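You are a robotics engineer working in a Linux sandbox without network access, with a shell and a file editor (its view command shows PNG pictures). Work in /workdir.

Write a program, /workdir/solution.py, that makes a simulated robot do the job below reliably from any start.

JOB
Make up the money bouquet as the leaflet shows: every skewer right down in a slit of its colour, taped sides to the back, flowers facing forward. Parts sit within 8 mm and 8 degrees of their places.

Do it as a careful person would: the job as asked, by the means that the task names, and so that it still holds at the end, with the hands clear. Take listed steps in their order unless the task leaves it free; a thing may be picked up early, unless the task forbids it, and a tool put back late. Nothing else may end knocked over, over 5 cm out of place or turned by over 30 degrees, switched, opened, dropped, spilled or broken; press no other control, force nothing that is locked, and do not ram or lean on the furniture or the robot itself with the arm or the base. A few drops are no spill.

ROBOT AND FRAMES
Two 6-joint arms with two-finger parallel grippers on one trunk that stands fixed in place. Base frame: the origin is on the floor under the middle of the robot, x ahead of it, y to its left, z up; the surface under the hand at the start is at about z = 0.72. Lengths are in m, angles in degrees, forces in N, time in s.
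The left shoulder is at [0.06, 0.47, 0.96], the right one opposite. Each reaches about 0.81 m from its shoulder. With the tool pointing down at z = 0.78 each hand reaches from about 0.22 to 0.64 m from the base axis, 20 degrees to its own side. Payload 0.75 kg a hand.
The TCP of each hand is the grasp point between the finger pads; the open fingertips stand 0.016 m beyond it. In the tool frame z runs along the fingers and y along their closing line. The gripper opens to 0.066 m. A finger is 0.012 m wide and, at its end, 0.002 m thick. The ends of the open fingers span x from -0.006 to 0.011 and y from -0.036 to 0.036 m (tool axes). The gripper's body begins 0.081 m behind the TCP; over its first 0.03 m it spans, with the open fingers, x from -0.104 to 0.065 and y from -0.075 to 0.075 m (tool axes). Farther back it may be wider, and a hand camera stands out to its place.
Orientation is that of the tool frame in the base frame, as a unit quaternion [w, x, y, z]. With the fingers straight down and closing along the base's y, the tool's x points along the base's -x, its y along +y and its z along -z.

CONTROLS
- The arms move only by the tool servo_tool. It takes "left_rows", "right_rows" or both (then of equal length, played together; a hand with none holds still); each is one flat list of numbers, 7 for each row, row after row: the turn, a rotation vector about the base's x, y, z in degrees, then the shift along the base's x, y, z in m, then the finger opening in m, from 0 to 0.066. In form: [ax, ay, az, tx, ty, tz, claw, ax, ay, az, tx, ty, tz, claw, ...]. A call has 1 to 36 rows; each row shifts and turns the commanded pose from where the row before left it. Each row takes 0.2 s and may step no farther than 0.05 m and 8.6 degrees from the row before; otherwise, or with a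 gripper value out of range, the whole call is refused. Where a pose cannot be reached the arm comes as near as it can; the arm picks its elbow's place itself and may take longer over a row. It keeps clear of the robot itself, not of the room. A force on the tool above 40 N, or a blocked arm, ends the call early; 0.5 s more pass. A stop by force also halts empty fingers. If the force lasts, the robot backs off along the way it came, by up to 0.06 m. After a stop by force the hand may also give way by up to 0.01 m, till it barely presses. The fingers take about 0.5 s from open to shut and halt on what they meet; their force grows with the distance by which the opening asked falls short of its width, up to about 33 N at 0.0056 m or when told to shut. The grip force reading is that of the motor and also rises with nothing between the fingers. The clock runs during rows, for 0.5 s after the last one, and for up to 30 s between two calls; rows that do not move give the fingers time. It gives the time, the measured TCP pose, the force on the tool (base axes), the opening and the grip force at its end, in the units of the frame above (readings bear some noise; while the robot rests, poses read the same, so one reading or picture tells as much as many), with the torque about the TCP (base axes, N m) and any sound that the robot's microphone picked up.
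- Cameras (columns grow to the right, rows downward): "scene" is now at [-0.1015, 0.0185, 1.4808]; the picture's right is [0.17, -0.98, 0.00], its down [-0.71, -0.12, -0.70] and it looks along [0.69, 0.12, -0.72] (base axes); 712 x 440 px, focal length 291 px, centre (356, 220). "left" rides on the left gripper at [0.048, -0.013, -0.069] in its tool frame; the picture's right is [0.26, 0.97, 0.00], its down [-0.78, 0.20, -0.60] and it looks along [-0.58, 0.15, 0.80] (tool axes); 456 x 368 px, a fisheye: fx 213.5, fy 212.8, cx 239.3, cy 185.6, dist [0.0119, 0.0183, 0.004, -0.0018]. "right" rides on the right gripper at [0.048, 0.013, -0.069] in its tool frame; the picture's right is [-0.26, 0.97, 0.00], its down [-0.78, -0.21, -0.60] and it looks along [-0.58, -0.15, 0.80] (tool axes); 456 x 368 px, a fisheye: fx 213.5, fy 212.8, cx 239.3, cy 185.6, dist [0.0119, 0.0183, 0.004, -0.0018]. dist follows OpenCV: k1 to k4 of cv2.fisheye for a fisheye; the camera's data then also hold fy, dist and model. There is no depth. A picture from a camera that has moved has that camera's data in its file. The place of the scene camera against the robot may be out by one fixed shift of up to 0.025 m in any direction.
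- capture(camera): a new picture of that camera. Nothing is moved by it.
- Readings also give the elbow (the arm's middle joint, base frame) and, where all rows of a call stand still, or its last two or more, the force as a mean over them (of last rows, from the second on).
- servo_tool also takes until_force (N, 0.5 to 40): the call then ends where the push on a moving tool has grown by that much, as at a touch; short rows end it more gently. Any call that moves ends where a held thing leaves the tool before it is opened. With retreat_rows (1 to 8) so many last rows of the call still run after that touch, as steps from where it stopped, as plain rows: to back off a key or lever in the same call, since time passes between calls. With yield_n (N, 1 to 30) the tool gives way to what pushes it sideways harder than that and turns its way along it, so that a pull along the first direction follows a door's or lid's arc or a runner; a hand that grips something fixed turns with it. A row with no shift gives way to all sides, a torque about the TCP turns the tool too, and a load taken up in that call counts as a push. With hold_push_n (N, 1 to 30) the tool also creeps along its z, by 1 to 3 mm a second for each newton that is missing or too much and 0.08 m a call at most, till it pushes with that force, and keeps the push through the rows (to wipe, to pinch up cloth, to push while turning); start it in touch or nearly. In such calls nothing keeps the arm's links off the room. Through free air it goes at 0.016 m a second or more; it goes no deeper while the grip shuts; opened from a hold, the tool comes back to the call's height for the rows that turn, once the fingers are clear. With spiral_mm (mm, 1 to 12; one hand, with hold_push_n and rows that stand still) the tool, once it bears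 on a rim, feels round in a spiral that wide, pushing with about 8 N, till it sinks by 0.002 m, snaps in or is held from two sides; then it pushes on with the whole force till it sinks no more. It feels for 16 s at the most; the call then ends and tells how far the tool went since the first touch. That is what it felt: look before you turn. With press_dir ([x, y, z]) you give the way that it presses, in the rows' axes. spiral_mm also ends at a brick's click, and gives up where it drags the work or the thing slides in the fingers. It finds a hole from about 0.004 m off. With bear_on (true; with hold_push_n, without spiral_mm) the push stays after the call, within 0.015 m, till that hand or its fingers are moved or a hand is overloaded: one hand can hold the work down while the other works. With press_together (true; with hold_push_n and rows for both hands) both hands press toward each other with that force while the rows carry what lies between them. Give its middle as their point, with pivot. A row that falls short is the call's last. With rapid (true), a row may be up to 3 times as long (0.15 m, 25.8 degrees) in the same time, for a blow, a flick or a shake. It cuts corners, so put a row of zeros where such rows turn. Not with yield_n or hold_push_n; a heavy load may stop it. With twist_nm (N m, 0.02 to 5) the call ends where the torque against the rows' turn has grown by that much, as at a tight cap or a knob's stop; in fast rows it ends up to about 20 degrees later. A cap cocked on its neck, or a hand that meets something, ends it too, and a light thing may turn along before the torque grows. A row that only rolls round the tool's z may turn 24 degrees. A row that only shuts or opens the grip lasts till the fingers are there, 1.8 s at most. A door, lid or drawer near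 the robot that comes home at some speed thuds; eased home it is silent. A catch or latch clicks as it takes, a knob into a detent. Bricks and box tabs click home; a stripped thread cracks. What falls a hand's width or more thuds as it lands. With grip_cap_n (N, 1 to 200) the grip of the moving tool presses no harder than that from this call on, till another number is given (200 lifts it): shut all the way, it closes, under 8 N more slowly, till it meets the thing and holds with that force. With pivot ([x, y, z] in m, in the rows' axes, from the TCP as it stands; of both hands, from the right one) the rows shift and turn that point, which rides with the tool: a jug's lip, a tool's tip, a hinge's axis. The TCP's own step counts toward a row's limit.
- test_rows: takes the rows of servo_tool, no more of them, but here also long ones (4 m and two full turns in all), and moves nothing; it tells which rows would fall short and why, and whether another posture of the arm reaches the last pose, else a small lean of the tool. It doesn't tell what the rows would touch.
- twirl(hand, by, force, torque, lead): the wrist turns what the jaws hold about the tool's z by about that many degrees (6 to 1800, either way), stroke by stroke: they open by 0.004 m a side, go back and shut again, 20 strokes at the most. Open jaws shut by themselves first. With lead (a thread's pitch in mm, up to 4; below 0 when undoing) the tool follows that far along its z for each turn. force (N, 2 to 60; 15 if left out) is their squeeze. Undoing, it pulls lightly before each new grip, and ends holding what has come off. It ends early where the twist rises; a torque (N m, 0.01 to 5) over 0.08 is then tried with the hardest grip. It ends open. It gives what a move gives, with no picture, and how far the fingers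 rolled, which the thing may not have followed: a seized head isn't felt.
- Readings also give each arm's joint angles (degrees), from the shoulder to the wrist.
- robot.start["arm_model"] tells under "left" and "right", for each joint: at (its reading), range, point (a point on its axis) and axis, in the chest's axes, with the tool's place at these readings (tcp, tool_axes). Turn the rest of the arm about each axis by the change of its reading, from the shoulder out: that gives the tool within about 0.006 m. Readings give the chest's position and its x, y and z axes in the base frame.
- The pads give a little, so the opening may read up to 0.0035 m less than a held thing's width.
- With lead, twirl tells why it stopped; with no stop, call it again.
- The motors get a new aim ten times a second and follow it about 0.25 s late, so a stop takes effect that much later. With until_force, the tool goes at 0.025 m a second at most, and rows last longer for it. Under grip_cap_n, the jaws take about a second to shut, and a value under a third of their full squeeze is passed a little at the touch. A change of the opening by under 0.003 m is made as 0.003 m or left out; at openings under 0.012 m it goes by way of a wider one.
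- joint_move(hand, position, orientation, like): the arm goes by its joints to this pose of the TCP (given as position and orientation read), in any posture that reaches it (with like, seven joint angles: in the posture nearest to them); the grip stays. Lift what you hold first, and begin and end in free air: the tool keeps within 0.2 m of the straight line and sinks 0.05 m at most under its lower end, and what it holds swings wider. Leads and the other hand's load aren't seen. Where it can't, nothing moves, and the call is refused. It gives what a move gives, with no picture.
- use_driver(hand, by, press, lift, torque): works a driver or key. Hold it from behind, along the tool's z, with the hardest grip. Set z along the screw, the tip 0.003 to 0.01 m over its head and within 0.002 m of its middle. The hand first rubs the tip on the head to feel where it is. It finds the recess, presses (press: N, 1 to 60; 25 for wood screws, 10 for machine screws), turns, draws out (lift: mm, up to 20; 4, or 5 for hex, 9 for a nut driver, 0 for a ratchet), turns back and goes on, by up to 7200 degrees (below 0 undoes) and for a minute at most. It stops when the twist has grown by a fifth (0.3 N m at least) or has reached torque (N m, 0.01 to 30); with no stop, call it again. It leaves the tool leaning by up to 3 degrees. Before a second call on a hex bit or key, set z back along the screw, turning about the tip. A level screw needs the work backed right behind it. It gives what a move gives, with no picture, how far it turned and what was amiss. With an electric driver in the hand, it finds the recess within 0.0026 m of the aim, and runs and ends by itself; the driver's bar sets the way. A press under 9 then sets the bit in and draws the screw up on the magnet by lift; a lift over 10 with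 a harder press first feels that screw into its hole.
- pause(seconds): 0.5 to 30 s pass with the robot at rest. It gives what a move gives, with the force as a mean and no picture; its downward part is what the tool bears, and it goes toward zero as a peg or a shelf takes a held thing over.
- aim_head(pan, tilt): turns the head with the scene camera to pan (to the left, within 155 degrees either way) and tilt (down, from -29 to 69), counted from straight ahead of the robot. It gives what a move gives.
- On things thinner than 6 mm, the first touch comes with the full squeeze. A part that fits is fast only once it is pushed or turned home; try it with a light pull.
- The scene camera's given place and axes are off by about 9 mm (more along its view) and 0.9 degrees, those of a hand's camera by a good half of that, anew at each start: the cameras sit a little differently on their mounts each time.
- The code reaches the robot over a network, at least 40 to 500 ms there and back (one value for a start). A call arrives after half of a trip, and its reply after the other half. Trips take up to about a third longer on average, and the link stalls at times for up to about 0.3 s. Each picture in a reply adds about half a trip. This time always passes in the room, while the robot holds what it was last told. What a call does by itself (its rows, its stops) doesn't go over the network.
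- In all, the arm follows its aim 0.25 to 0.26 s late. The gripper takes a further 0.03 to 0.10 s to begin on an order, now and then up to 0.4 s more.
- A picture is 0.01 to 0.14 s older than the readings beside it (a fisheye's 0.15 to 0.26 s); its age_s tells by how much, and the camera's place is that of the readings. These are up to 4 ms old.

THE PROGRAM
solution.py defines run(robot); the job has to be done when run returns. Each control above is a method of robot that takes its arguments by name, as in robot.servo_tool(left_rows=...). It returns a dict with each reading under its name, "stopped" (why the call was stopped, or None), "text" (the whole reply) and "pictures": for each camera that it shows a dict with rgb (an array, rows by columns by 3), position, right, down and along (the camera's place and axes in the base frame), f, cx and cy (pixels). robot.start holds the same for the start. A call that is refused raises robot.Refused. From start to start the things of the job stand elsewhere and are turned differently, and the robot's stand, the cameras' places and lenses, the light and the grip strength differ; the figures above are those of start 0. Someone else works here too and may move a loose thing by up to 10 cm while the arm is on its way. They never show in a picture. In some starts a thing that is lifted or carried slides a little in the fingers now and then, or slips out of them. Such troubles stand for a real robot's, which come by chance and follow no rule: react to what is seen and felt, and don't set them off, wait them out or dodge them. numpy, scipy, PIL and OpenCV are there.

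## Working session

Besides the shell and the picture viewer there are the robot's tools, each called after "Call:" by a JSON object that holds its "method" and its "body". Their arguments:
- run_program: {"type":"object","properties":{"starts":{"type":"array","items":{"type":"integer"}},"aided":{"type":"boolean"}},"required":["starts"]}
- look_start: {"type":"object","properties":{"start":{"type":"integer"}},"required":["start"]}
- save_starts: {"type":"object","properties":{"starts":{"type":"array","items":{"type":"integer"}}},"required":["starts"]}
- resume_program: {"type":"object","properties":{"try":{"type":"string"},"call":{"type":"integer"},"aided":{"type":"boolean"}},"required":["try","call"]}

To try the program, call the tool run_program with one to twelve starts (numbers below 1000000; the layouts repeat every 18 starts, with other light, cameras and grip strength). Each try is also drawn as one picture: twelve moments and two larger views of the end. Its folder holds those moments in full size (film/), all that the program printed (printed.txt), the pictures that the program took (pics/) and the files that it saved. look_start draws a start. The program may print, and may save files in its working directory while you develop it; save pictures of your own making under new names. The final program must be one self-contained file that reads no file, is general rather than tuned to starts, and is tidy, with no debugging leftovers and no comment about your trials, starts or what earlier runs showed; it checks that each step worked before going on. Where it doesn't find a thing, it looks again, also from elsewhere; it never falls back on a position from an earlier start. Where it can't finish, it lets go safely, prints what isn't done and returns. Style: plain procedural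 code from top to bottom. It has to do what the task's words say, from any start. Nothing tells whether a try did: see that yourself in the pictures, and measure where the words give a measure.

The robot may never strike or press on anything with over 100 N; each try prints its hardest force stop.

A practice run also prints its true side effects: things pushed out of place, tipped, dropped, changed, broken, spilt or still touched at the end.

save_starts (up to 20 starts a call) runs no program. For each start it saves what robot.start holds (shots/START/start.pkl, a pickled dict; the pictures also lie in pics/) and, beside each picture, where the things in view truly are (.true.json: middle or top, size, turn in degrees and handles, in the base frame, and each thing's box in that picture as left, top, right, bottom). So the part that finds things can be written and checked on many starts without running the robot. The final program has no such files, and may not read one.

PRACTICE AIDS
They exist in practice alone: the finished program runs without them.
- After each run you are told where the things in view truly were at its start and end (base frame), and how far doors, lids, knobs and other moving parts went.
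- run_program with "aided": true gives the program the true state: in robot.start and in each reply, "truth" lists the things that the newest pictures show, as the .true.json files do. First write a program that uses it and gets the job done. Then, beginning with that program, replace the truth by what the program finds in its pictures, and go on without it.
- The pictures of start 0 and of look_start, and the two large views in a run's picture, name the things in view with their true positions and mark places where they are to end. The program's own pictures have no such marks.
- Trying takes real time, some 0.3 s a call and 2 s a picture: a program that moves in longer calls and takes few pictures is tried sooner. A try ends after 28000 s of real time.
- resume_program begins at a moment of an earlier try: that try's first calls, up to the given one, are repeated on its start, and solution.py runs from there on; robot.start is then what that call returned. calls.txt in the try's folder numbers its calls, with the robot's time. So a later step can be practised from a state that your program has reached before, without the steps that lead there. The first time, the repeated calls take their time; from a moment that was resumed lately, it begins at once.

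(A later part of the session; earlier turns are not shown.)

View /workdir/pics/z.png

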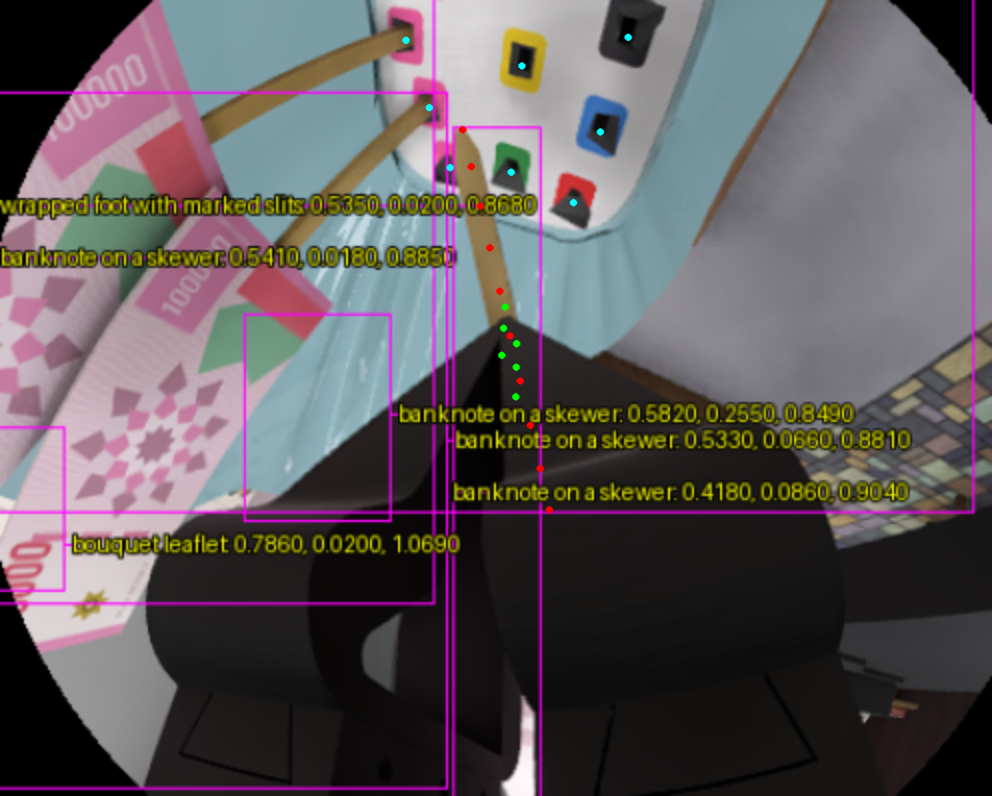

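```bash
cd /workdir && ls -la . src dev && wc -l src/*.py && cat src/a_head.py src/b_move.py
```

```text
.:
total 136
drwxr-xr-x  9 agent agent  4096 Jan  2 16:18 .
drwxr-xr-x 22 root  root   4096 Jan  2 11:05 ..
drwxr-xr-x  2 agent agent  4096 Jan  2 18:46 __pycache__
drwxr-xr-x  2 agent agent  4096 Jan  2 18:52 dev
drwxr-xr-x  2 agent agent  4096 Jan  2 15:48 pics
drwxr-xr-x 22 agent agent  4096 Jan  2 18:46 runs
drwxr-xr-x 20 agent agent  4096 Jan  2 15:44 shots
-rw-r--r--  1 agent agent 75288 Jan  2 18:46 solution.py
drwxr-xr-x  2 agent agent  4096 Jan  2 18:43 src
drwxr-xr-x  3 agent agent  4096 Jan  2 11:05 start0
-rw-r--r--  1 agent agent 23094 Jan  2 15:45 truths.txt

dev:
total 3968
drwxr-xr-x 2 agent agent    4096 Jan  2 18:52 .
drwxr-xr-x 9 agent agent    4096 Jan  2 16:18 ..
-rw-r--r-- 1 agent agent   88116 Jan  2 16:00 cal.pkl
-rw-r--r-- 1 agent agent   77445 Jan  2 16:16 cal2.pkl
-rw-r--r-- 1 agent agent    1285 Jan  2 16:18 cals.py
-rw-r--r-- 1 agent agent    1582 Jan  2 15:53 cam.py
-rw-r--r-- 1 agent agent    4699 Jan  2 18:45 dbg.py
-rw-r--r-- 1 agent agent    1145 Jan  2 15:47 e1.py
-rw-r--r-- 1 agent agent    1247 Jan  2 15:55 e2.py
-rw-r--r-- 1 agent agent    1372 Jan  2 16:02 e3.py
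-rw-r--r-- 1 agent agent    1254 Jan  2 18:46 finds.py
-rw-r--r-- 1 agent agent    1775 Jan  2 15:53 kin.py
-rw-r--r-- 1 agent agent    5189 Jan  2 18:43 lib.py
-rwxr-xr-x 1 agent agent     103 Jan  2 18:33 mk.sh
-rw-r--r-- 1 agent agent    1069 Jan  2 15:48 mont.py
-rw-r--r-- 1 agent agent     657 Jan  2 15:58 p0.pkl
-rw-r--r-- 1 agent agent   70950 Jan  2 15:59 p1.pkl
-rw-r--r-- 1 agent agent   74015 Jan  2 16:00 p2.pkl
-rw-r--r-- 1 agent agent 3420128 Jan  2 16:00 plate.npy
-rw-r--r-- 1 agent agent    1280 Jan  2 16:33 rim.npy
-rw-r--r-- 1 agent agent    8758 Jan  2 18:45 st.py
-rw-r--r-- 1 agent agent     550 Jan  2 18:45 state.py
-rw-r--r-- 1 agent agent     393 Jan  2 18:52 stops.py
-rw-r--r-- 1 agent agent    1703 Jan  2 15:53 t1.py
-rw-r--r-- 1 agent agent     977 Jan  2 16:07 t10.py
-rw-r--r-- 1 agent agent    1402 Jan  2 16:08 t11.py
-rw-r--r-- 1 agent agent    1265 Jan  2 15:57 t2.py
-rw-r--r-- 1 agent agent    1236 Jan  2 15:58 t3.py
-rw-r--r-- 1 agent agent    3368 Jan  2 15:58 t4.py
-rw-r--r-- 1 agent agent    4207 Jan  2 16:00 t5.py
-rw-r--r-- 1 agent agent    1281 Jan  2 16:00 t6.py
-rw-r--r-- 1 agent agent    1709 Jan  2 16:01 t7.py
-rw-r--r-- 1 agent agent    1275 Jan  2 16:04 t8.py
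-rw-r--r-- 1 agent agent     724 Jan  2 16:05 t9.py
-rw-r--r-- 1 agent agent     544 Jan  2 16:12 u1.py
-rw-r--r-- 1 agent agent     554 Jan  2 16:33 u10.py
-rw-r--r-- 1 agent agent     381 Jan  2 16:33 u11.py
-rw-r--r-- 1 agent agent     454 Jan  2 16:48 u12.py
-rw-r--r-- 1 agent agent     782 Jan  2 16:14 u2.py
-rw-r--r-- 1 agent agent     778 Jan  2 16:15 u3.py
-rw-r--r-- 1 agent agent     636 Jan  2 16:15 u4.py
-rw-r--r-- 1 agent agent    2002 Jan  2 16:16 u5.py
-rw-r--r-- 1 agent agent     367 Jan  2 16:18 u6.py
-rw-r--r-- 1 agent agent     493 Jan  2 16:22 u7.py
-rw-r--r-- 1 agent agent     414 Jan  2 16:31 u8.py
-rw-r--r-- 1 agent agent    1513 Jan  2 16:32 u9.py
-rw-r--r-- 1 agent agent    1108 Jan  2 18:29 v1.py
-rw-r--r-- 1 agent agent    1329 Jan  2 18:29 v2.py
-rw-r--r-- 1 agent agent     734 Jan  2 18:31 v3.py
-rw-r--r-- 1 agent agent     914 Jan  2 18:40 v4.py
-rw-r--r-- 1 agent agent    1442 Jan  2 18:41 v5.py
-rw-r--r-- 1 agent agent     819 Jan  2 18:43 v6.py
-rw-r--r-- 1 agent agent     882 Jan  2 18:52 v7.py
-rw-r--r-- 1 agent agent   68837 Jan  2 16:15 views.pkl
-rw-r--r-- 1 agent agent    1518 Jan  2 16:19 x1.py
-rw-r--r-- 1 agent agent    1865 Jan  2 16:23 x2.py
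-rw-r--r-- 1 agent agent    1464 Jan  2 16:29 x3.py
-rw-r--r-- 1 agent agent    2703 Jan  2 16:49 x4.py
-rw-r--r-- 1 agent agent    1283 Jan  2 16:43 x5.py
-rw-r--r-- 1 agent agent     674 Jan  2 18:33 x6.py
-rw-r--r-- 1 agent agent    1092 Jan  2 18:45 x7.py
-rw-r--r-- 1 agent agent    4878 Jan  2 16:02 xlib.py

src:
total 88
drwxr-xr-x 2 agent agent  4096 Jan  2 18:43 .
drwxr-xr-x 9 agent agent  4096 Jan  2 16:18 ..
-rw-r--r-- 1 agent agent  7491 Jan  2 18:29 a_head.py
-rw-r--r-- 1 agent agent  6173 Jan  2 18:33 b_move.py
-rw-r--r-- 1 agent agent  8275 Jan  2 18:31 c_plate.py
-rw-r--r-- 1 agent agent 10059 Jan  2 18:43 d_room.py
-rw-r--r-- 1 agent agent  8997 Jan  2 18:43 e_route.py
-rw-r--r-- 1 agent agent  7042 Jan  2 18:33 f_look.py
-rw-r--r-- 1 agent agent  8278 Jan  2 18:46 g_stick.py
-rw-r--r-- 1 agent agent  4424 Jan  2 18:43 h_handle.py
  212 src/a_head.py
  147 src/b_move.py
  157 src/c_plate.py
  207 src/d_room.py
  195 src/e_route.py
  147 src/f_look.py
  174 src/g_stick.py
  108 src/h_handle.py
 1347 total
"""Make up the money bouquet: every skewer goes, face forward, into the slit of its colour."""
from itertools import product

import cv2
import numpy as np
from scipy import ndimage
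from scipy.optimize import least_squares
from scipy.sparse.csgraph import dijkstra
from scipy.spatial import cKDTree
from scipy.spatial.distance import cdist
from scipy.spatial.transform import Rotation

HANDS = ('left', 'right')
SIDE = {'left': 1.0, 'right': -1.0}
OTHER = {'left': 'right', 'right': 'left'}
UP = np.array([0.0, 0.0, 1.0])
RANDOM = np.random.default_rng(1)

# Everything that is learnt while the program runs.
W = {}


class Trouble(Exception):
    """A step did not work out."""


# ---------------------------------------------------------------- geometry

def turn(axis, angle):
    """Rotation(s) by angle (radians) about x, y or z (axis 0, 1, 2)."""
    angle = np.asarray(angle, float)
    i, j = (axis + 1) % 3, (axis + 2) % 3
    R = np.zeros(angle.shape + (3, 3))
    R[..., axis, axis] = 1
    R[..., i, i] = R[..., j, j] = np.cos(angle)
    R[..., j, i] = np.sin(angle)
    R[..., i, j] = -R[..., j, i]
    return R


def spin(axis, degrees):
    return turn(axis, np.radians(degrees))


def frame(R=np.eye(3), p=(0, 0, 0)):
    T = np.eye(4)
    T[:3, :3], T[:3, 3] = R, p
    return T


def inverse(T):
    return frame(T[:3, :3].T, -T[:3, :3].T @ T[:3, 3])


def apply(T, points):
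    return np.asarray(points, float) @ T[:3, :3].T + T[:3, 3]


def shifted(T, step):
    return frame(T[:3, :3], T[:3, 3] + step)


def nudge(x):
    """The frame of a small motion: rotation vector, then shift."""
    return frame(cv2.Rodrigues(np.array(x[:3], float))[0], x[3:6])


def rotvec(R):
    return Rotation.from_matrix(R).as_rotvec()


def gap(A, B):
    """The small motion, in A's axes, that takes frame A to frame B."""
    D = inverse(A) @ B
    return np.r_[rotvec(D[:3, :3]), D[:3, 3]]


def unit(v):
    v = np.asarray(v, float)
    return v / (np.linalg.norm(v, axis=-1, keepdims=True) + 1e-12)


def norm(v):
    return np.linalg.norm(v, axis=-1)


# ---------------------------------------------------------------- arms

UPPER_ARM, FOREARM, HAND_LENGTH = np.array([0.06, 0, 0.3]), 0.3, 0.1996
JOINT_LOW = np.radians([-170, -98, 20, -168, -100, -168])
JOINT_HIGH = np.radians([170, 64, 170, 168, 120, 168])
LEAST_BEND = np.radians(12)
LEVEL = np.array([[0, 0, 1.0], [0, 1, 0], [-1, 0, 0]])


def shoulder(hand):
    return np.array([0.06, 0.47 * SIDE[hand], 0.96])


def links(hand, q):
    """Tool rotation, TCP, wrist, elbow and the crook of the upper arm, for one or many postures."""
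    q, s = np.asarray(q), SIDE[hand]
    upper = turn(2, -s * q[..., 0]) @ turn(1, q[..., 1])
    fore = upper @ turn(1, q[..., 2] - np.pi / 2)
    palm = fore @ turn(0, -s * q[..., 3]) @ turn(1, q[..., 4]) @ turn(0, -s * q[..., 5])
    elbow = shoulder(hand) + upper @ UPPER_ARM
    wrist = elbow + FOREARM * fore[..., 0]
    return palm @ LEVEL, wrist + HAND_LENGTH * palm[..., 0], wrist, elbow, elbow - UPPER_ARM[0] * upper[..., 0]


def forward(hand, q):
    return frame(*links(hand, q)[:2])


def solve(hand, T, bend):
    """The posture with the wrist bent this way (1 or -1) that gives a tool pose; None beyond the arm's length."""
    s, upper = SIDE[hand], norm(UPPER_ARM)
    palm = T[:3, :3] @ LEVEL.T
    w = T[:3, 3] - HAND_LENGTH * palm[:, 0] - shoulder(hand)
    d = norm(w)
    if not 0.05 < d < upper + FOREARM - 1e-4:
        return None
    heading, rise = np.arctan2(w[1], w[0]), np.arctan2(w[2], np.hypot(w[0], w[1]))
    a = np.arccos((upper ** 2 + d * d - FOREARM ** 2) / (2 * upper * d))
    b = np.arccos((FOREARM ** 2 + d * d - upper ** 2) / (2 * FOREARM * d))
    q2 = np.pi / 2 - rise - a - np.arctan2(UPPER_ARM[0], UPPER_ARM[2])
    M = (turn(2, heading) @ turn(1, b - rise)).T @ palm
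    return np.array([-s * heading, q2, b - rise + np.pi / 2 - q2, -s * np.arctan2(bend * M[1, 0], -bend * M[2, 0]),
                     bend * np.arccos(np.clip(M[0, 0], -1, 1)), -s * np.arctan2(bend * M[0, 1], bend * M[0, 2])])


def in_range(hand, q):
    """Whether postures lie well within the joints' ranges, with the wrist not straight."""
    motor = q - W['offset'][hand]
    return np.all((motor > JOINT_LOW) & (motor < JOINT_HIGH), -1) & (abs(motor[..., 4]) > LEAST_BEND)


def posture(hand, T, bend):
    """The posture for a tool pose, or None if the arm cannot take it."""
    q = solve(hand, T, bend)
    return q if q is not None and in_range(hand, q) and (q[4] - W['offset'][hand][4]) * bend > 0 else None


def aimed(heading, pitch, roll=0.0):
    """Tool rotation: fingers towards heading, pitched down; at roll 0 the camera is under them."""
    return spin(2, heading) @ spin(1, pitch) @ spin(0, roll) @ LEVEL


def read_pose(reply, hand):
    w, x, y, z = reply[hand + '_orientation']
    return frame(Rotation.from_quat([x, y, z, w]).as_matrix(), reply[hand + '_position'])


def read_joints(reply, hand):
    """The motors' angles, refined with the more finely given TCP position."""
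    q = np.radians(np.delete(reply[hand + '_joint angles'], 2))
    tcp = links(hand, np.vstack([q, q + 1e-5 * np.eye(6)]))[1]
    J = (tcp[1:] - tcp[0]).T / 1e-5
    return q + J.T @ np.linalg.solve(J @ J.T + 0.05 * np.eye(3), reply[hand + '_position'] - tcp[0])


# ---------------------------------------------------------------- cameras

def given_camera(pic):
    u, _, v = np.linalg.svd(np.array([pic['right'], pic['down'], pic['along']]).T)
    return frame(u @ v, pic['position'])


def lens_factor(pic, angle):
    k, a2 = pic['dist'], angle * angle
    return 1 + a2 * (k[0] + a2 * (k[1] + a2 * (k[2] + a2 * k[3])))


def project(pic, points, camera=None):
    """Pixels of points, seen from the picture's camera or from the given camera pose."""
    camera = pic['camera'] if camera is None else camera
    P = (np.asarray(points, float) - camera[:3, 3]) @ camera[:3, :3]
    if pic.get('dist') is None:
        scale = 1 / np.maximum(P[..., 2], 1e-3)
    else:
        r = np.hypot(P[..., 0], P[..., 1]) + 1e-12
        angle = np.arctan2(r, P[..., 2])
        scale = angle * lens_factor(pic, np.minimum(angle, 1.6)) / r
    return np.stack([pic['cx'] + pic['f'] * scale * P[..., 0],
                     pic['cy'] + pic.get('fy', pic['f']) * scale * P[..., 1]], -1)


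def rays(pic, pixels):
    """Unit directions, in the base frame, through pixels."""
    pixels = np.asarray(pixels, float)
    x, y = (pixels[..., 0] - pic['cx']) / pic['f'], (pixels[..., 1] - pic['cy']) / pic.get('fy', pic['f'])
    r = np.hypot(x, y) + 1e-12
    angle = np.arctan(r)
    if pic.get('dist') is not None:
        for _ in range(8):
            angle = r / lens_factor(pic, angle)
    return np.stack([np.sin(angle) * x / r, np.sin(angle) * y / r, np.cos(angle)], -1) @ pic['camera'][:3, :3].T


def on_level(pic, pixels, height):
    """Where the rays through pixels meet a level plane."""
    d, origin = rays(pic, pixels), pic['camera'][:3, 3]
    return origin + d * ((height - origin[2]) / np.minimum(d[..., 2], -1e-3))[..., None]


def sample(image, pixels):
    """The image's values at pixels (any shape, ending in 2)."""
    flat = np.asarray(pixels, np.float32).reshape(-1, 2)
    count = len(flat)
    flat = np.resize(flat, (count // 1024 + 1, 1024, 2))
    values = cv2.remap(image, flat, None, cv2.INTER_LINEAR, borderMode=cv2.BORDER_CONSTANT)
    return values.reshape((-1,) + image.shape[2:])[:count].reshape(np.shape(pixels)[:-1] + image.shape[2:])


# ---------------------------------------------------------------- moving

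JOINT_STIFFNESS = np.array([80, 80, 80, 50, 40, 40])


def take_reply(reply):
    W['reply'] = reply
    for hand in HANDS:
        W['motors'][hand] = read_joints(reply, hand)


def joints(hand):
    """The arm's true posture."""
    return W['motors'][hand] + W['offset'][hand]


def tool(hand):
    return forward(hand, joints(hand))


def command_for(hand, q, way):
    """The command that brings the arm to rest at posture q when its joints come from the given ways.

    The arm's weight bends the joints from their commands, and friction holds them back.
    """
    _, _, wrist, elbow, _ = links(hand, q)
    outward = turn(2, -SIDE[hand] * q[0])[:, 0]
    sag = np.array([0, (2.2 * wrist + 0.5 * elbow - 2.7 * shoulder(hand)) @ outward, 2.1 * (wrist - elbow) @ outward, 0, 0, 0])
    friction = np.array([0.15, max(0.3, 0.75 * sag[1]), 0.5, 0.22, 0.25, 0.2])
    return q - W['offset'][hand] + np.radians(friction * way - sag) + W['trim'][hand]


def play(hand, commands, claw=None, rest=1, **options):
    """Run through joint commands as rows; False if the robot stopped or fell short."""
    claw = W['claw'][hand] if claw is None else claw
    poses = [forward(hand, q) for q in [W['command'][hand]] + list(commands)]
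    rows = [[*np.degrees(rotvec(B[:3, :3] @ A[:3, :3].T)), *(B[:3, 3] - A[:3, 3]), claw] for A, B in zip(poses, poses[1:])]
    rows += [[0, 0, 0, 0, 0, 0, claw]] * rest
    W['claw'][hand] = claw
    for first in range(0, len(rows), 36):
        flat = [float(value) for row in rows[first:first + 36] for value in row]
        reply = W['robot'].servo_tool(**{hand + '_rows': flat}, **options)
        take_reply(reply)
        if reply['stopped'] or any('out of reach' in key for key in reply):
            W['command'][hand] = W['motors'][hand]
            return False
    if len(commands):
        W['command'][hand] = commands[-1]
    return True


def divide(hand, path, step):
    """Postures along a path, so close together that the tool goes no farther than step from one to the next."""
    out = [path[0]]
    for a, b in zip(path, path[1:]):
        R, tcp = links(hand, np.linspace(a, b, 9))[:2]
        swing = norm(rotvec(R[1:] @ R[:-1].transpose(0, 2, 1))).max() * 8
        count = int(max(norm(np.diff(tcp, axis=0)).max() * 8 / step, swing / (step * 3), abs(b - a).max() / (step * 4))) + 1
        out += list(np.linspace(a, b, count + 1)[1:])
    return out


def lead_for(hand, q, force):
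    """By how much the soft joints' commands must lead for the TCP to exert this force."""
    tcp = links(hand, np.vstack([q, q + 1e-5 * np.eye(6)]))[1]
    return (tcp[1:] - tcp[0]) @ force / 1e-5 / JOINT_STIFFNESS


def follow(hand, path, step=0.03, learn=0.7, force=np.zeros(3), **options):
    """Move from the present posture through the postures of path, allowing for friction and sag."""
    before = joints(hand)
    path, way, commands = divide(hand, [before] + list(path), step), W['way'][hand], []
    for a, b in zip(path, path[1:]):
        way = np.where(abs(b - a) > 2e-4, np.sign(b - a), way)
        commands.append(command_for(hand, b, way) + lead_for(hand, b, force))
    if not play(hand, divide(hand, [W['command'][hand]] + commands, 0.042)[1:], **options):
        return False
    W['way'][hand] = way
    W['trim'][hand] = np.clip(W['trim'][hand] + learn * (path[-1] - joints(hand)), -0.035, 0.035)
    return True


def straight(hand, q, T):
    """Postures that take the tool from posture q in a straight line to T; None if some are out of reach."""
    start = forward(hand, q)
    d = gap(start, T)
    count = int(max(norm(d[3:]) / 0.01, norm(d[:3]) / 0.06)) + 1
    path = [posture(hand, start @ nudge(d * (k + 1) / count), np.sign(q[4])) for k in range(count)]
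    if any(p is None for p in path) or abs(np.diff([q] + path, axis=0)).max() > 0.6:
        return None
    return path


def glide(hand, T, step=0.012, **options):
    path = straight(hand, joints(hand), T)
    if path is None:
        raise Trouble('out of reach')
    return follow(hand, path, step, **options)


def home_in(hand, T, heading, within, point=(0, 0, 0), tries=5):
    """Bring a point of the tool to its place by short runs along heading, each corrected by the last.

    Small steps stick and jump; a run that moves every joint one way repeats well.
    """
    bend = np.sign(joints(hand)[4])
    goal, start = posture(hand, T, bend), posture(hand, shifted(T, -0.006 * unit(heading)), bend)
    if goal is None or start is None:
        raise Trouble('out of reach')
    start = goal - np.sign(goal - start) * np.maximum(abs(goal - start), 0.005)
    for attempt in range(tries):
        if not follow(hand, [start, start, goal], 0.004, learn=0.9 if attempt == 0 else 0.6):
            raise Trouble('the hand met something')
        miss = apply(tool(hand), point) - apply(T, point)
        if norm(np.cross(miss, unit(heading))) < within and norm(miss) < 3 * within:
            break


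def grip(hand, opening, **options):
    """Set the fingers; gives the opening that they come to."""
    play(hand, [], opening, rest=3, **options)
    return W['reply'][hand + '_opening']


def picture(name):
    """A new picture, with its camera's best known pose."""
    pic = dict(W['robot'].capture(camera=name)['pictures'][name])
    pic['image'], pic['name'] = np.asarray(pic['rgb'], np.float32), name
    if name in HANDS:
        pic['motors'] = W['motors'][name]
        pic['camera'] = tool(name) @ camera_in_tool(name)
    else:
        pic['camera'] = given_camera(pic)
    return pic


def wake(robot):
    """Set up what is known from the first readings."""
    W.update(robot=robot, views=[], parts=[], racks=[], motors={}, whites={hand: [] for hand in HANDS})
    take_reply(robot.start)
    W['claw'] = {hand: 0.066 for hand in HANDS}
    for key in ('offset', 'mount_error', 'trim', 'way'):
        W[key] = {hand: np.zeros(6) for hand in HANDS}
    W['command'] = {hand: command_for(hand, joints(hand), 0) for hand in HANDS}
    W['mount'] = {hand: inverse(tool(hand)) @ given_camera(robot.start['pictures'][hand]) for hand in HANDS}
```

```bash
cd /workdir && cat src/c_plate.py src/d_room.py
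```

```text
# ---------------------------------------------------------------- the marked plate

# The plate's frame has its origin in the yellow slit, x to the back and y to the left.
# Each slit: colour, x and y in mm, lean to the back and lean to the left in degrees.
SLITS = [('pink', 35.4, 0, 14, 0), ('pink', 27.8, 21.1, 12.5, 15.5), ('pink', 27.8, -21.1, 12.5, -15.5),
         ('pink', 20.2, 42.1, 11.5, 30), ('pink', 20.2, -42.1, 11.5, -30),
         ('yellow', 0, 0, 0, 0), ('green', -1.15, 36, 0, 22), ('purple', -1.15, -36, 0, -22),
         ('black', -24.4, -15.95, -19, -8.8), ('blue', -24.3, 11.9, -18, 6),
         ('red', -22.4, 38.85, -17.5, 36), ('orange', -22.4, -38.85, -17.5, -36)]
PAINT = {'pink': (224, 106, 160), 'green': (59, 134, 71), 'yellow': (222, 199, 48), 'purple': (139, 79, 185),
         'red': (212, 54, 52), 'blue': (77, 139, 215), 'black': (59, 56, 59), 'orange': (236, 147, 57),
         'white': (220, 220, 220), 'wrap': (140, 180, 195)}
MARK_HALF = np.array([0.0055, 0.0085])
PLATE_HEIGHT = 0.80


def mark_edges():
    """Points on the straight edges of the marks, with outward normals and the colour step across them."""
    points, normals, steps = [], [], []
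    for colour, x, y, back, left in SLITS:
        side = np.sign(left) if abs(left) > 8 else 0
        spots = [(sx * MARK_HALF[0], v, sx, 0) for sx in (-1, 1) for v in np.linspace(-0.0055, 0.0055, 5)
                 if side * v < 1e-4 and not (sx < 0 and colour == 'blue' and v > 0.001)]
        spots += [(u, sy * MARK_HALF[1], 0, sy) for sy in (-1, 1) for u in (-0.0025, 0, 0.0025) if side * sy <= 0]
        for u, v, nx, ny in spots:
            points.append((x / 1000 + u, y / 1000 + v, 0))
            normals.append((nx, ny, 0))
            steps.append(np.log((np.array(PAINT[colour]) + 15) / 235))
    return np.array(points), np.array(normals, float), np.array(steps)


EDGE_POINTS, EDGE_NORMALS, EDGE_STEPS = mark_edges()


def level_grid(half_x, half_y, cell):
    """Points of a level plane, laid out as a map with the back at the top."""
    x, y = np.meshgrid(np.arange(half_x, -half_x - 1e-9, -cell), np.arange(half_y, -half_y - 1e-9, -cell), indexing='ij')
    return np.stack([x, y, 0 * x], -1)


def plate_drawing(cell):
    G = level_grid(0.046, 0.062, cell)
    image = np.empty(G.shape, np.float32)
    image[:] = PAINT['wrap']
    image[((G[..., 0] - 0.004) / 0.042) ** 4 + (G[..., 1] / 0.056) ** 4 < 1] = PAINT['white']
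    for colour, x, y, _, left in SLITS:
        d = G[..., :2] - (x / 1000, y / 1000)
        image[np.all(abs(d) < MARK_HALF, -1)] = PAINT[colour]
        image[np.all(abs(d - (0, left * 1.3e-4)) < (0.003, 0.005 + abs(left) * 6e-5), -1)] = 55
    return image


def colour_contrast(image):
    return np.dstack([image[..., 0] - image[..., 1], image[..., 1] - image[..., 2], 0.5 * image.mean(2)])


def match_plate(pic, plate, reach, cell=0.001, scales=(0.84, 0.92, 1, 1.09, 1.18), yaws=range(-12, 13, 4)):
    """Search the picture for the plate within reach of a guess; gives the match's quality and the plate's frame."""
    drawing = colour_contrast(cv2.GaussianBlur(plate_drawing(cell), (0, 0), 1.2))
    G, eye, best = level_grid(0.046 + reach, 0.062 + reach, cell), pic['camera'][:3, 3], (-1, plate)
    for scale, yaw in product(scales, yaws):
        guess = frame(plate[:3, :3] @ spin(2, yaw), eye + (plate[:3, 3] - eye) * scale)
        view = colour_contrast(sample(pic['image'], project(pic, apply(guess, G))))
        _, quality, _, (col, row) = cv2.minMaxLoc(cv2.matchTemplate(view, drawing, cv2.TM_CCOEFF_NORMED))
        if quality > best[0]:
            best = quality, guess @ frame(p=(reach - row * cell, reach - col * cell, 0))
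    return best


def find_edges(pic, camera, reach):
    """Look across each mark edge, up to reach pixels; gives edge pixels, their normals and which were found."""
    at = project(pic, EDGE_POINTS, camera)
    along = unit(project(pic, EDGE_POINTS + 0.001 * np.cross(UP, EDGE_NORMALS), camera) - at)
    across = along[:, ::-1] * (1, -1)
    across *= np.sign(((project(pic, EDGE_POINTS + 0.001 * EDGE_NORMALS, camera) - at) * across).sum(1))[:, None]
    s = np.arange(-reach - 2, reach + 2.1, 0.5)
    profile = sample(pic['image'], at[:, None] + s[:, None] * across[:, None])
    step = np.log((profile[:, :-8] + 15) / (profile[:, 8:] + 15))
    score = (step * unit(EDGE_STEPS)[:, None]).sum(2)
    alike = score / (norm(step) + 1e-6)
    outside = profile[:, 8:] / (profile[:, 8:].mean(2, keepdims=True) + 1)
    white = np.median(outside[:, -1], 0)
    score = np.where((alike > 0.93) & (norm(outside - white) < 0.2), score / norm(EDGE_STEPS)[:, None], 0)
    best, index = (score * (1 - 0.3 * (s[4:-4] / reach) ** 2)).argmax(1), np.arange(len(at))
    window = best[:, None] + np.arange(9)
    rise = np.maximum(np.diff((profile[index[:, None], window] * -EDGE_STEPS[:, None]).sum(2), axis=1), 0) ** 2
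    offset = (rise * (s[window[:, 1:]] - 0.25)).sum(1) / (rise.sum(1) + 1e-9)
    return at + offset[:, None] * across, across, (score[index, best] > 0.4) & (score[index, best] < 1.8)


def fit_plate(pic, camera, doubt, reaches):
    """Refine the camera's pose in the plate's frame on the marks' edges.

    doubt is the guess's spread in radians and metres. Gives the pose, what the picture alone tells
    about it (an information matrix) and the number of edges that agree.
    """
    prior, x = np.diag(np.repeat(1 / np.array(doubt) ** 2, 3)), np.zeros(6)
    for reach in reaches:
        pixels, across, found = find_edges(pic, camera @ nudge(x), reach)
        for _ in range(4):
            miss = [((project(pic, EDGE_POINTS, camera @ nudge(x + d)) - pixels) * across).sum(1)
                    for d in np.vstack([np.zeros(6), 1e-5 * np.eye(6)])]
            J, miss = (np.array(miss[1:]) - miss[0]).T / 1e-5, miss[0]
            spread = 0.15 * reach + 0.05
            weight = found / (1 + (miss / spread) ** 2) / spread ** 2
            information = J.T @ (J * weight[:, None])
            x -= np.linalg.solve(information + prior, J.T @ (miss * weight) + prior @ x)
    return camera @ nudge(x), information, int((found & (abs(miss) < 0.5)).sum())


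def tool_pose(hand, motors):
    return forward(hand, motors + W['offset'][hand])


def camera_in_tool(hand):
    return W['mount'][hand] @ nudge(W['mount_error'][hand])


def note_view(hand, motors, camera, information):
    """Keep a measured camera pose (in the plate's frame) for the calibration."""
    spread = np.linalg.inv(information + 1e-3 * np.eye(6)) * 2 + np.diag(np.repeat([0.004, 0.0003], 3) ** 2)
    W['views'].append((hand, motors, camera, np.linalg.cholesky(np.linalg.inv(spread)).T))


def calibrate():
    """Fit each arm's joint offsets and camera mount, and the plate's place, to all views of the plate."""
    def unpack(x):
        for i, hand in enumerate(HANDS):
            W['offset'][hand], W['mount_error'][hand] = x[12 * i:12 * i + 6], x[12 * i + 6:12 * i + 12]
        W['plate'] = frame(turn(2, x[27]), x[24:27])

    def misfit(x):
        unpack(x)
        parts = [(x - expected) / spread]
        for hand, (motors, seen, weights) in views.items():
            R, tcp = links(hand, motors + W['offset'][hand])[:2]
            tools = np.tile(np.eye(4), (len(R), 1, 1))
            tools[:, :3, :3], tools[:, :3, 3] = R, tcp
            D = seen @ inverse(W['plate']) @ tools @ camera_in_tool(hand)
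            parts.append(np.einsum('nij,nj->ni', weights, np.c_[rotvec(D[:, :3, :3]), D[:, :3, 3]]).ravel())
        return np.concatenate(parts)

    views = {}
    for hand in HANDS:
        own = [(motors, inverse(camera), weights) for h, motors, camera, weights in W['views'] if h == hand]
        if own:
            views[hand] = [np.array(column) for column in zip(*own)]
    plate = W['plate']
    start = np.r_[np.concatenate([np.r_[W['offset'][h], W['mount_error'][h]] for h in HANDS]),
                  plate[:3, 3], np.arctan2(plate[1, 0], plate[0, 0])]
    expected = np.r_[np.zeros(24), plate[:2, 3], PLATE_HEIGHT, start[27]]
    spread = np.r_[np.tile(np.repeat([0.04, 0.006, 0.0035], [6, 3, 3]), 2), 0.05, 0.05, 0.01, 0.1]
    fit = least_squares(misfit, start, x_scale=0.01, loss='soft_l1', f_scale=2, max_nfev=15)
    unpack(fit.x)
    return fit


# ---------------------------------------------------------------- what stands in the way

# A part's frame has its origin at the skewer's point, z up the skewer and x towards the taped side.
# Each kind: its slit's colour, then length, start of the body, the body's width and its thickness.
KINDS = {'note': ('pink', 0.246, 0.094, 0.065, 0.004), 'wafers': ('yellow', 0.189, 0.092, 0.05, 0.015),
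         'crackers': ('green', 0.167, 0.094, 0.05, 0.015), 'sweet': ('purple', 0.185, 0.094, 0.036, 0.015),
         'owl': ('black', 0.145, 0.062, 0.031, 0.004), 'greeting': ('blue', 0.132, 0.074, 0.058, 0.004),
         'red daisy': ('red', 0.12, 0.08, 0.04, 0.016), 'orange daisy': ('orange', 0.12, 0.08, 0.04, 0.016)}
STICK_HALF = np.array([0.0012, 0.003])
SLIT_DEPTH, RACK_DEPTH = 0.036, 0.029
TABLE_DROP, RACK_DROP = 0.08, 0.045
WRAP_RIM = np.array([(160, 0, 204), (152, 41, 194), (143, 83, 179), (138, 138, 174), (129, 168, 168), (105, 182, 137),
                     (81, 196, 107), (66, 208, 92), (50, 192, 79), (22, 167, 56), (0, 161, 50), (-19, 147, 46),
                     (-34, 125, 37), (-47, 82, 20), (-57, 50, 16), (-59, 0, 12)]) / 1000


def wrap_points():
    """The wrap's paper, which runs from the plate's edge out to its rim."""
    rim = np.array([np.interp(np.linspace(0, 15, 91), range(16), column) for column in WRAP_RIM.T]).T
    way = unit(rim * (1, 0.75, 0))
    edge = way / (((way[:, :1] / 0.042) ** 4 + (way[:, 1:2] / 0.057) ** 4) ** 0.25) + (0.004, 0, 0)
    half = np.concatenate([np.linspace(a, b, int(norm(b - a) / 0.005) + 2) for a, b in zip(edge, rim)])
    return np.vstack([half, half * (1, -1, 1)])


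WRAP = cKDTree(wrap_points())


def box(T, low, high):
    return T @ frame(p=np.add(low, high) / 2), np.subtract(high, low) / 2


def part_boxes(kind, T):
    _, length, body, width, thickness = KINDS[kind]
    return [box(T, (*-STICK_HALF, 0), (*STICK_HALF, body)),
            box(T, (STICK_HALF[0] - thickness, -width / 2, body), (STICK_HALF[0], width / 2, length))]


def part_balls(kind, T):
    """Balls (x, y, z, radius) that fill a part."""
    _, length, body, width, thickness = KINDS[kind]
    r = thickness / 2 + 0.002
    balls = [(0, 0, z, 0.003) for z in np.arange(0.003, body, 0.014)]
    balls += [(STICK_HALF[0] - thickness / 2, y, z, r) for y in np.linspace(r - width / 2, width / 2 - r, int(width / 0.02) + 2)
              for z in np.linspace(body + r, length - r, int((length - body) / 0.02) + 2)]
    return np.c_[apply(T, np.array(balls)[:, :3]), np.array(balls)[:, 3]]


def hand_balls(hand, claw):
    """Balls that fill the gripper, in the tool's frame."""
    balls = []
    for z, low, high, r in ((15, -3, 10, 2.2), (8, -5.5, 11.5, 3.4), (0, -8, 13, 4.8), (-10, -12.5, 16, 7),
                            (-21, -17, 19, 9), (-33, -23, 23, 12), (-49, -29, 32, 16), (-68, -24, 24, 16)):
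        balls += [(x, side * (claw * 500 + r), z, r) for side in (-1, 1)
                  for x in np.linspace(low + r, high - r, 3 if z > -30 else 2)]
    balls += [(x, y, -88, 15) for x in (-9, 9) for y in np.linspace(-63, 63, 6)]
    balls += [(54, -13 * SIDE[hand], -80, 16), (34, -13 * SIDE[hand], -86, 11), (-55, 0, -122, 15), (0, 0, -122, 37),
              (0, 0, -158, 37)] + [(x, y, -117, 20) for x in (-84, -103) for y in (-6, 6)]
    return np.array(balls) / 1000


def arm_balls(hand, q, claw, load=None):
    """Centres and radii of the balls that fill an arm, and what it holds, at each of some postures."""
    R, tcp, wrist, elbow, crook = links(hand, np.atleast_2d(q))
    balls = hand_balls(hand, claw) if load is None else np.vstack([hand_balls(hand, claw), load])
    arm = [wrist + (elbow - wrist) * t for t in np.linspace(0, 1, 7)]
    arm += [crook + (shoulder(hand) - crook) * t for t in (0, 0.2, 0.4)]
    centres = np.concatenate([np.stack(arm, 1), balls[:, :3] @ R.transpose(0, 2, 1) + tcp[:, None]], 1)
    return centres, np.r_[0.045, np.full(5, 0.042), np.full(4, 0.05), balls[:, 3]]


def held(hand):
    return next((part for part in W['parts'] if part['hand'] == hand), None)


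def pose_of(part):
    return tool(part['hand']) @ part['hold'] if part['hand'] else part['pose']


def load_of(hand):
    part = held(hand)
    return part and part_balls(part['kind'], part['hold'])


def furniture():
    """Boxes for the robot's deck and posts, the table, the foot in its cradle, and all that is behind and beside."""
    plate, base = W['plate'], np.eye(4)
    boxes = [box(base, (-1, -1, 0), (0.17, 1, 0.83)), box(base, (-0.3, -0.15, 0), (0.03, 0.15, 1.7)),
             box(plate, (-1, -2, -1), (1, 2, -TABLE_DROP)), box(plate, (-0.04, -0.06, -0.1), (0.048, 0.06, 0)),
             box(plate, (-0.07, -0.094, -0.1), (0.07, 0.094, -0.02)), box(plate, (0.245, -0.26, -0.1), (1, 2, 0.42))]
    boxes += [box(frame(p=shoulder(hand)), (-0.06, -0.06, -0.2), (0.06, 0.06, 0)) for hand in HANDS]
    return boxes + W['racks']


def surroundings(hand=None, without=None, extra=()):
    """The obstacles: the furniture, the parts but for one and, for a hand, the other arm with what it holds."""
    boxes = furniture() + list(extra)
    for part in W['parts']:
        if part is not without and (not part['hand'] or hand and part['hand'] != hand):
            boxes += part_boxes(part['kind'], pose_of(part))
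    return obstacles(boxes, hand and arm_balls(OTHER[hand], joints(OTHER[hand]), W['reply'][OTHER[hand] + '_opening']), True)


def obstacles(boxes, arm=None, wrap=False):
    frames = np.array([inverse(T)[:3] for T, _ in boxes]).transpose(1, 0, 2).reshape(-1, 4)
    return np.float32(frames.T), np.float32([half for _, half in boxes]).T.ravel(), arm, wrap


def distance(points, scene):
    """How far points are from the nearest obstacle (at least as far as 0.1 m is told as 0.1 m)."""
    frames, halves, arm, wrap = scene
    flat = np.float32(points).reshape(-1, 3)
    outside = np.maximum(abs(flat @ frames[:3] + frames[3]) - halves, 0) ** 2
    d = np.minimum(np.sqrt(outside.reshape(len(flat), 3, -1).sum(1).min(1)), 0.1)
    if wrap:
        d = np.minimum(d, WRAP.query(apply(inverse(W['plate']), flat), distance_upper_bound=0.075)[0])
    if arm is not None:
        d = np.minimum(d, (cdist(flat, arm[0][0]) - arm[1]).min(1))
    return d.reshape(np.shape(points)[:-1])


def clearance(hand, q, scene, claw, load=None):
    centres, radii = arm_balls(hand, q, claw, load)
    return (distance(centres, scene) - radii).min(1)


def hand_clearance(hand, poses, scene, claw):
    balls = hand_balls(hand, claw)
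    return (distance(np.array([apply(T, balls[:, :3]) for T in poses]), scene) - balls[:, 3]).min()


# ---------------------------------------------------------------- finding a way

JOINT_REACH = np.array([0.55, 0.55, 0.45, 0.18, 0.25, 0.12])


def through_straight_wrist(hand, a, b):
    """The stops from posture a to b: near its straight position, the wrist's middle joint has to move alone."""
    bend_a, bend_b = a[4] - W['offset'][hand][4], b[4] - W['offset'][hand][4]
    alone = np.sign(bend_b) * 1.2 * LEAST_BEND * np.eye(6)[4]
    if abs(bend_a) < 0.7 * LEAST_BEND:
        return [a - bend_a * np.eye(6)[4] + alone, b]
    if bend_a * bend_b > 0:
        return [b]
    middle = a + (b - a) * bend_a / (bend_a - bend_b)
    return [middle - alone, middle + alone, b]


def find_path(hand, goal, margin=0.025):
    """Postures that lead to the goal clear of all obstacles; None if no way is found."""
    start, scene, claw, load = joints(hand), surroundings(hand), W['reply'][hand + '_opening'], load_of(hand)
    at_ends = clearance(hand, [start, goal], scene, claw, load)

    def free(q):
        room = np.minimum(*[c + 0.2 * np.maximum(norm((q - end) * JOINT_REACH) - 0.01, 0) - 0.002
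                            for c, end in zip(at_ends, (start, goal))])
        return clearance(hand, q, scene, claw, load) > np.minimum(room, margin)

    def passable(a, b):
        stops = [a] + through_straight_wrist(hand, a, b)
        q = np.vstack([np.linspace(u, v, int(norm((v - u) * JOINT_REACH) / 0.012) + 3) for u, v in zip(stops, stops[1:])])
        return free(q[2::5]).all() and free(q).all()

    nodes = [start, goal]
    for q in (start, goal):
        T = forward(hand, q)
        for step in (0.06 * UP, 0.15 * UP, -0.06 * T[:3, 2], (-0.06, 0, 0.03), (-0.1, 0, 0.12), 0.1 * (UP - T[:3, 2])):
            nodes.append(posture(hand, shifted(T, step), np.sign(q[4])))
    nodes, known = [q for q in nodes if q is not None], {}
    for spread in (0.12, 0.25, 0.4, 0.6):
        extra = start + (goal - start) * RANDOM.random((120, 1)) + RANDOM.normal(size=(120, 6)) * spread * (1, 1, 1, 1.5, 1.5, 1.5)
        extra = extra[in_range(hand, extra) & (links(hand, extra)[1][:, 0] > 0.15)]
        nodes += list(extra[free(extra)][:45]) if len(extra) else []
        Q = np.array(nodes)
        cost = norm((Q[:, None] - Q) * JOINT_REACH) + 0.03
        for (i, j), good in known.items():
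            cost[i, j] = cost[j, i] = cost[i, j] * good
        for _ in range(120):
            before = dijkstra(cost, indices=1, return_predecessors=True)[1]
            if before[0] < 0:
                break
            way = [0]
            while way[-1] != 1:
                way.append(before[way[-1]])
            for i, j in zip(way, way[1:]):
                if (i, j) not in known:
                    known[i, j] = passable(Q[i], Q[j])
                if not known[i, j]:
                    cost[i, j] = cost[j, i] = 0
                    break
            else:
                return [q for i, j in zip(way, way[1:]) for q in through_straight_wrist(hand, Q[i], Q[j])]
    return None


def travel(hand, goal):
    """Take the arm to a posture round the obstacles."""
    for margin in (0.025, 0.015, 0.012):
        path = find_path(hand, goal, margin)
        if path is None:
            continue
        stops = [q for q in path[:-1] for _ in range(2)] + [goal]
        if follow(hand, stops, 0.025) and abs(joints(hand) - goal).max() < 0.1:
            return
    raise Trouble('no free way for the %s arm' % hand)
```

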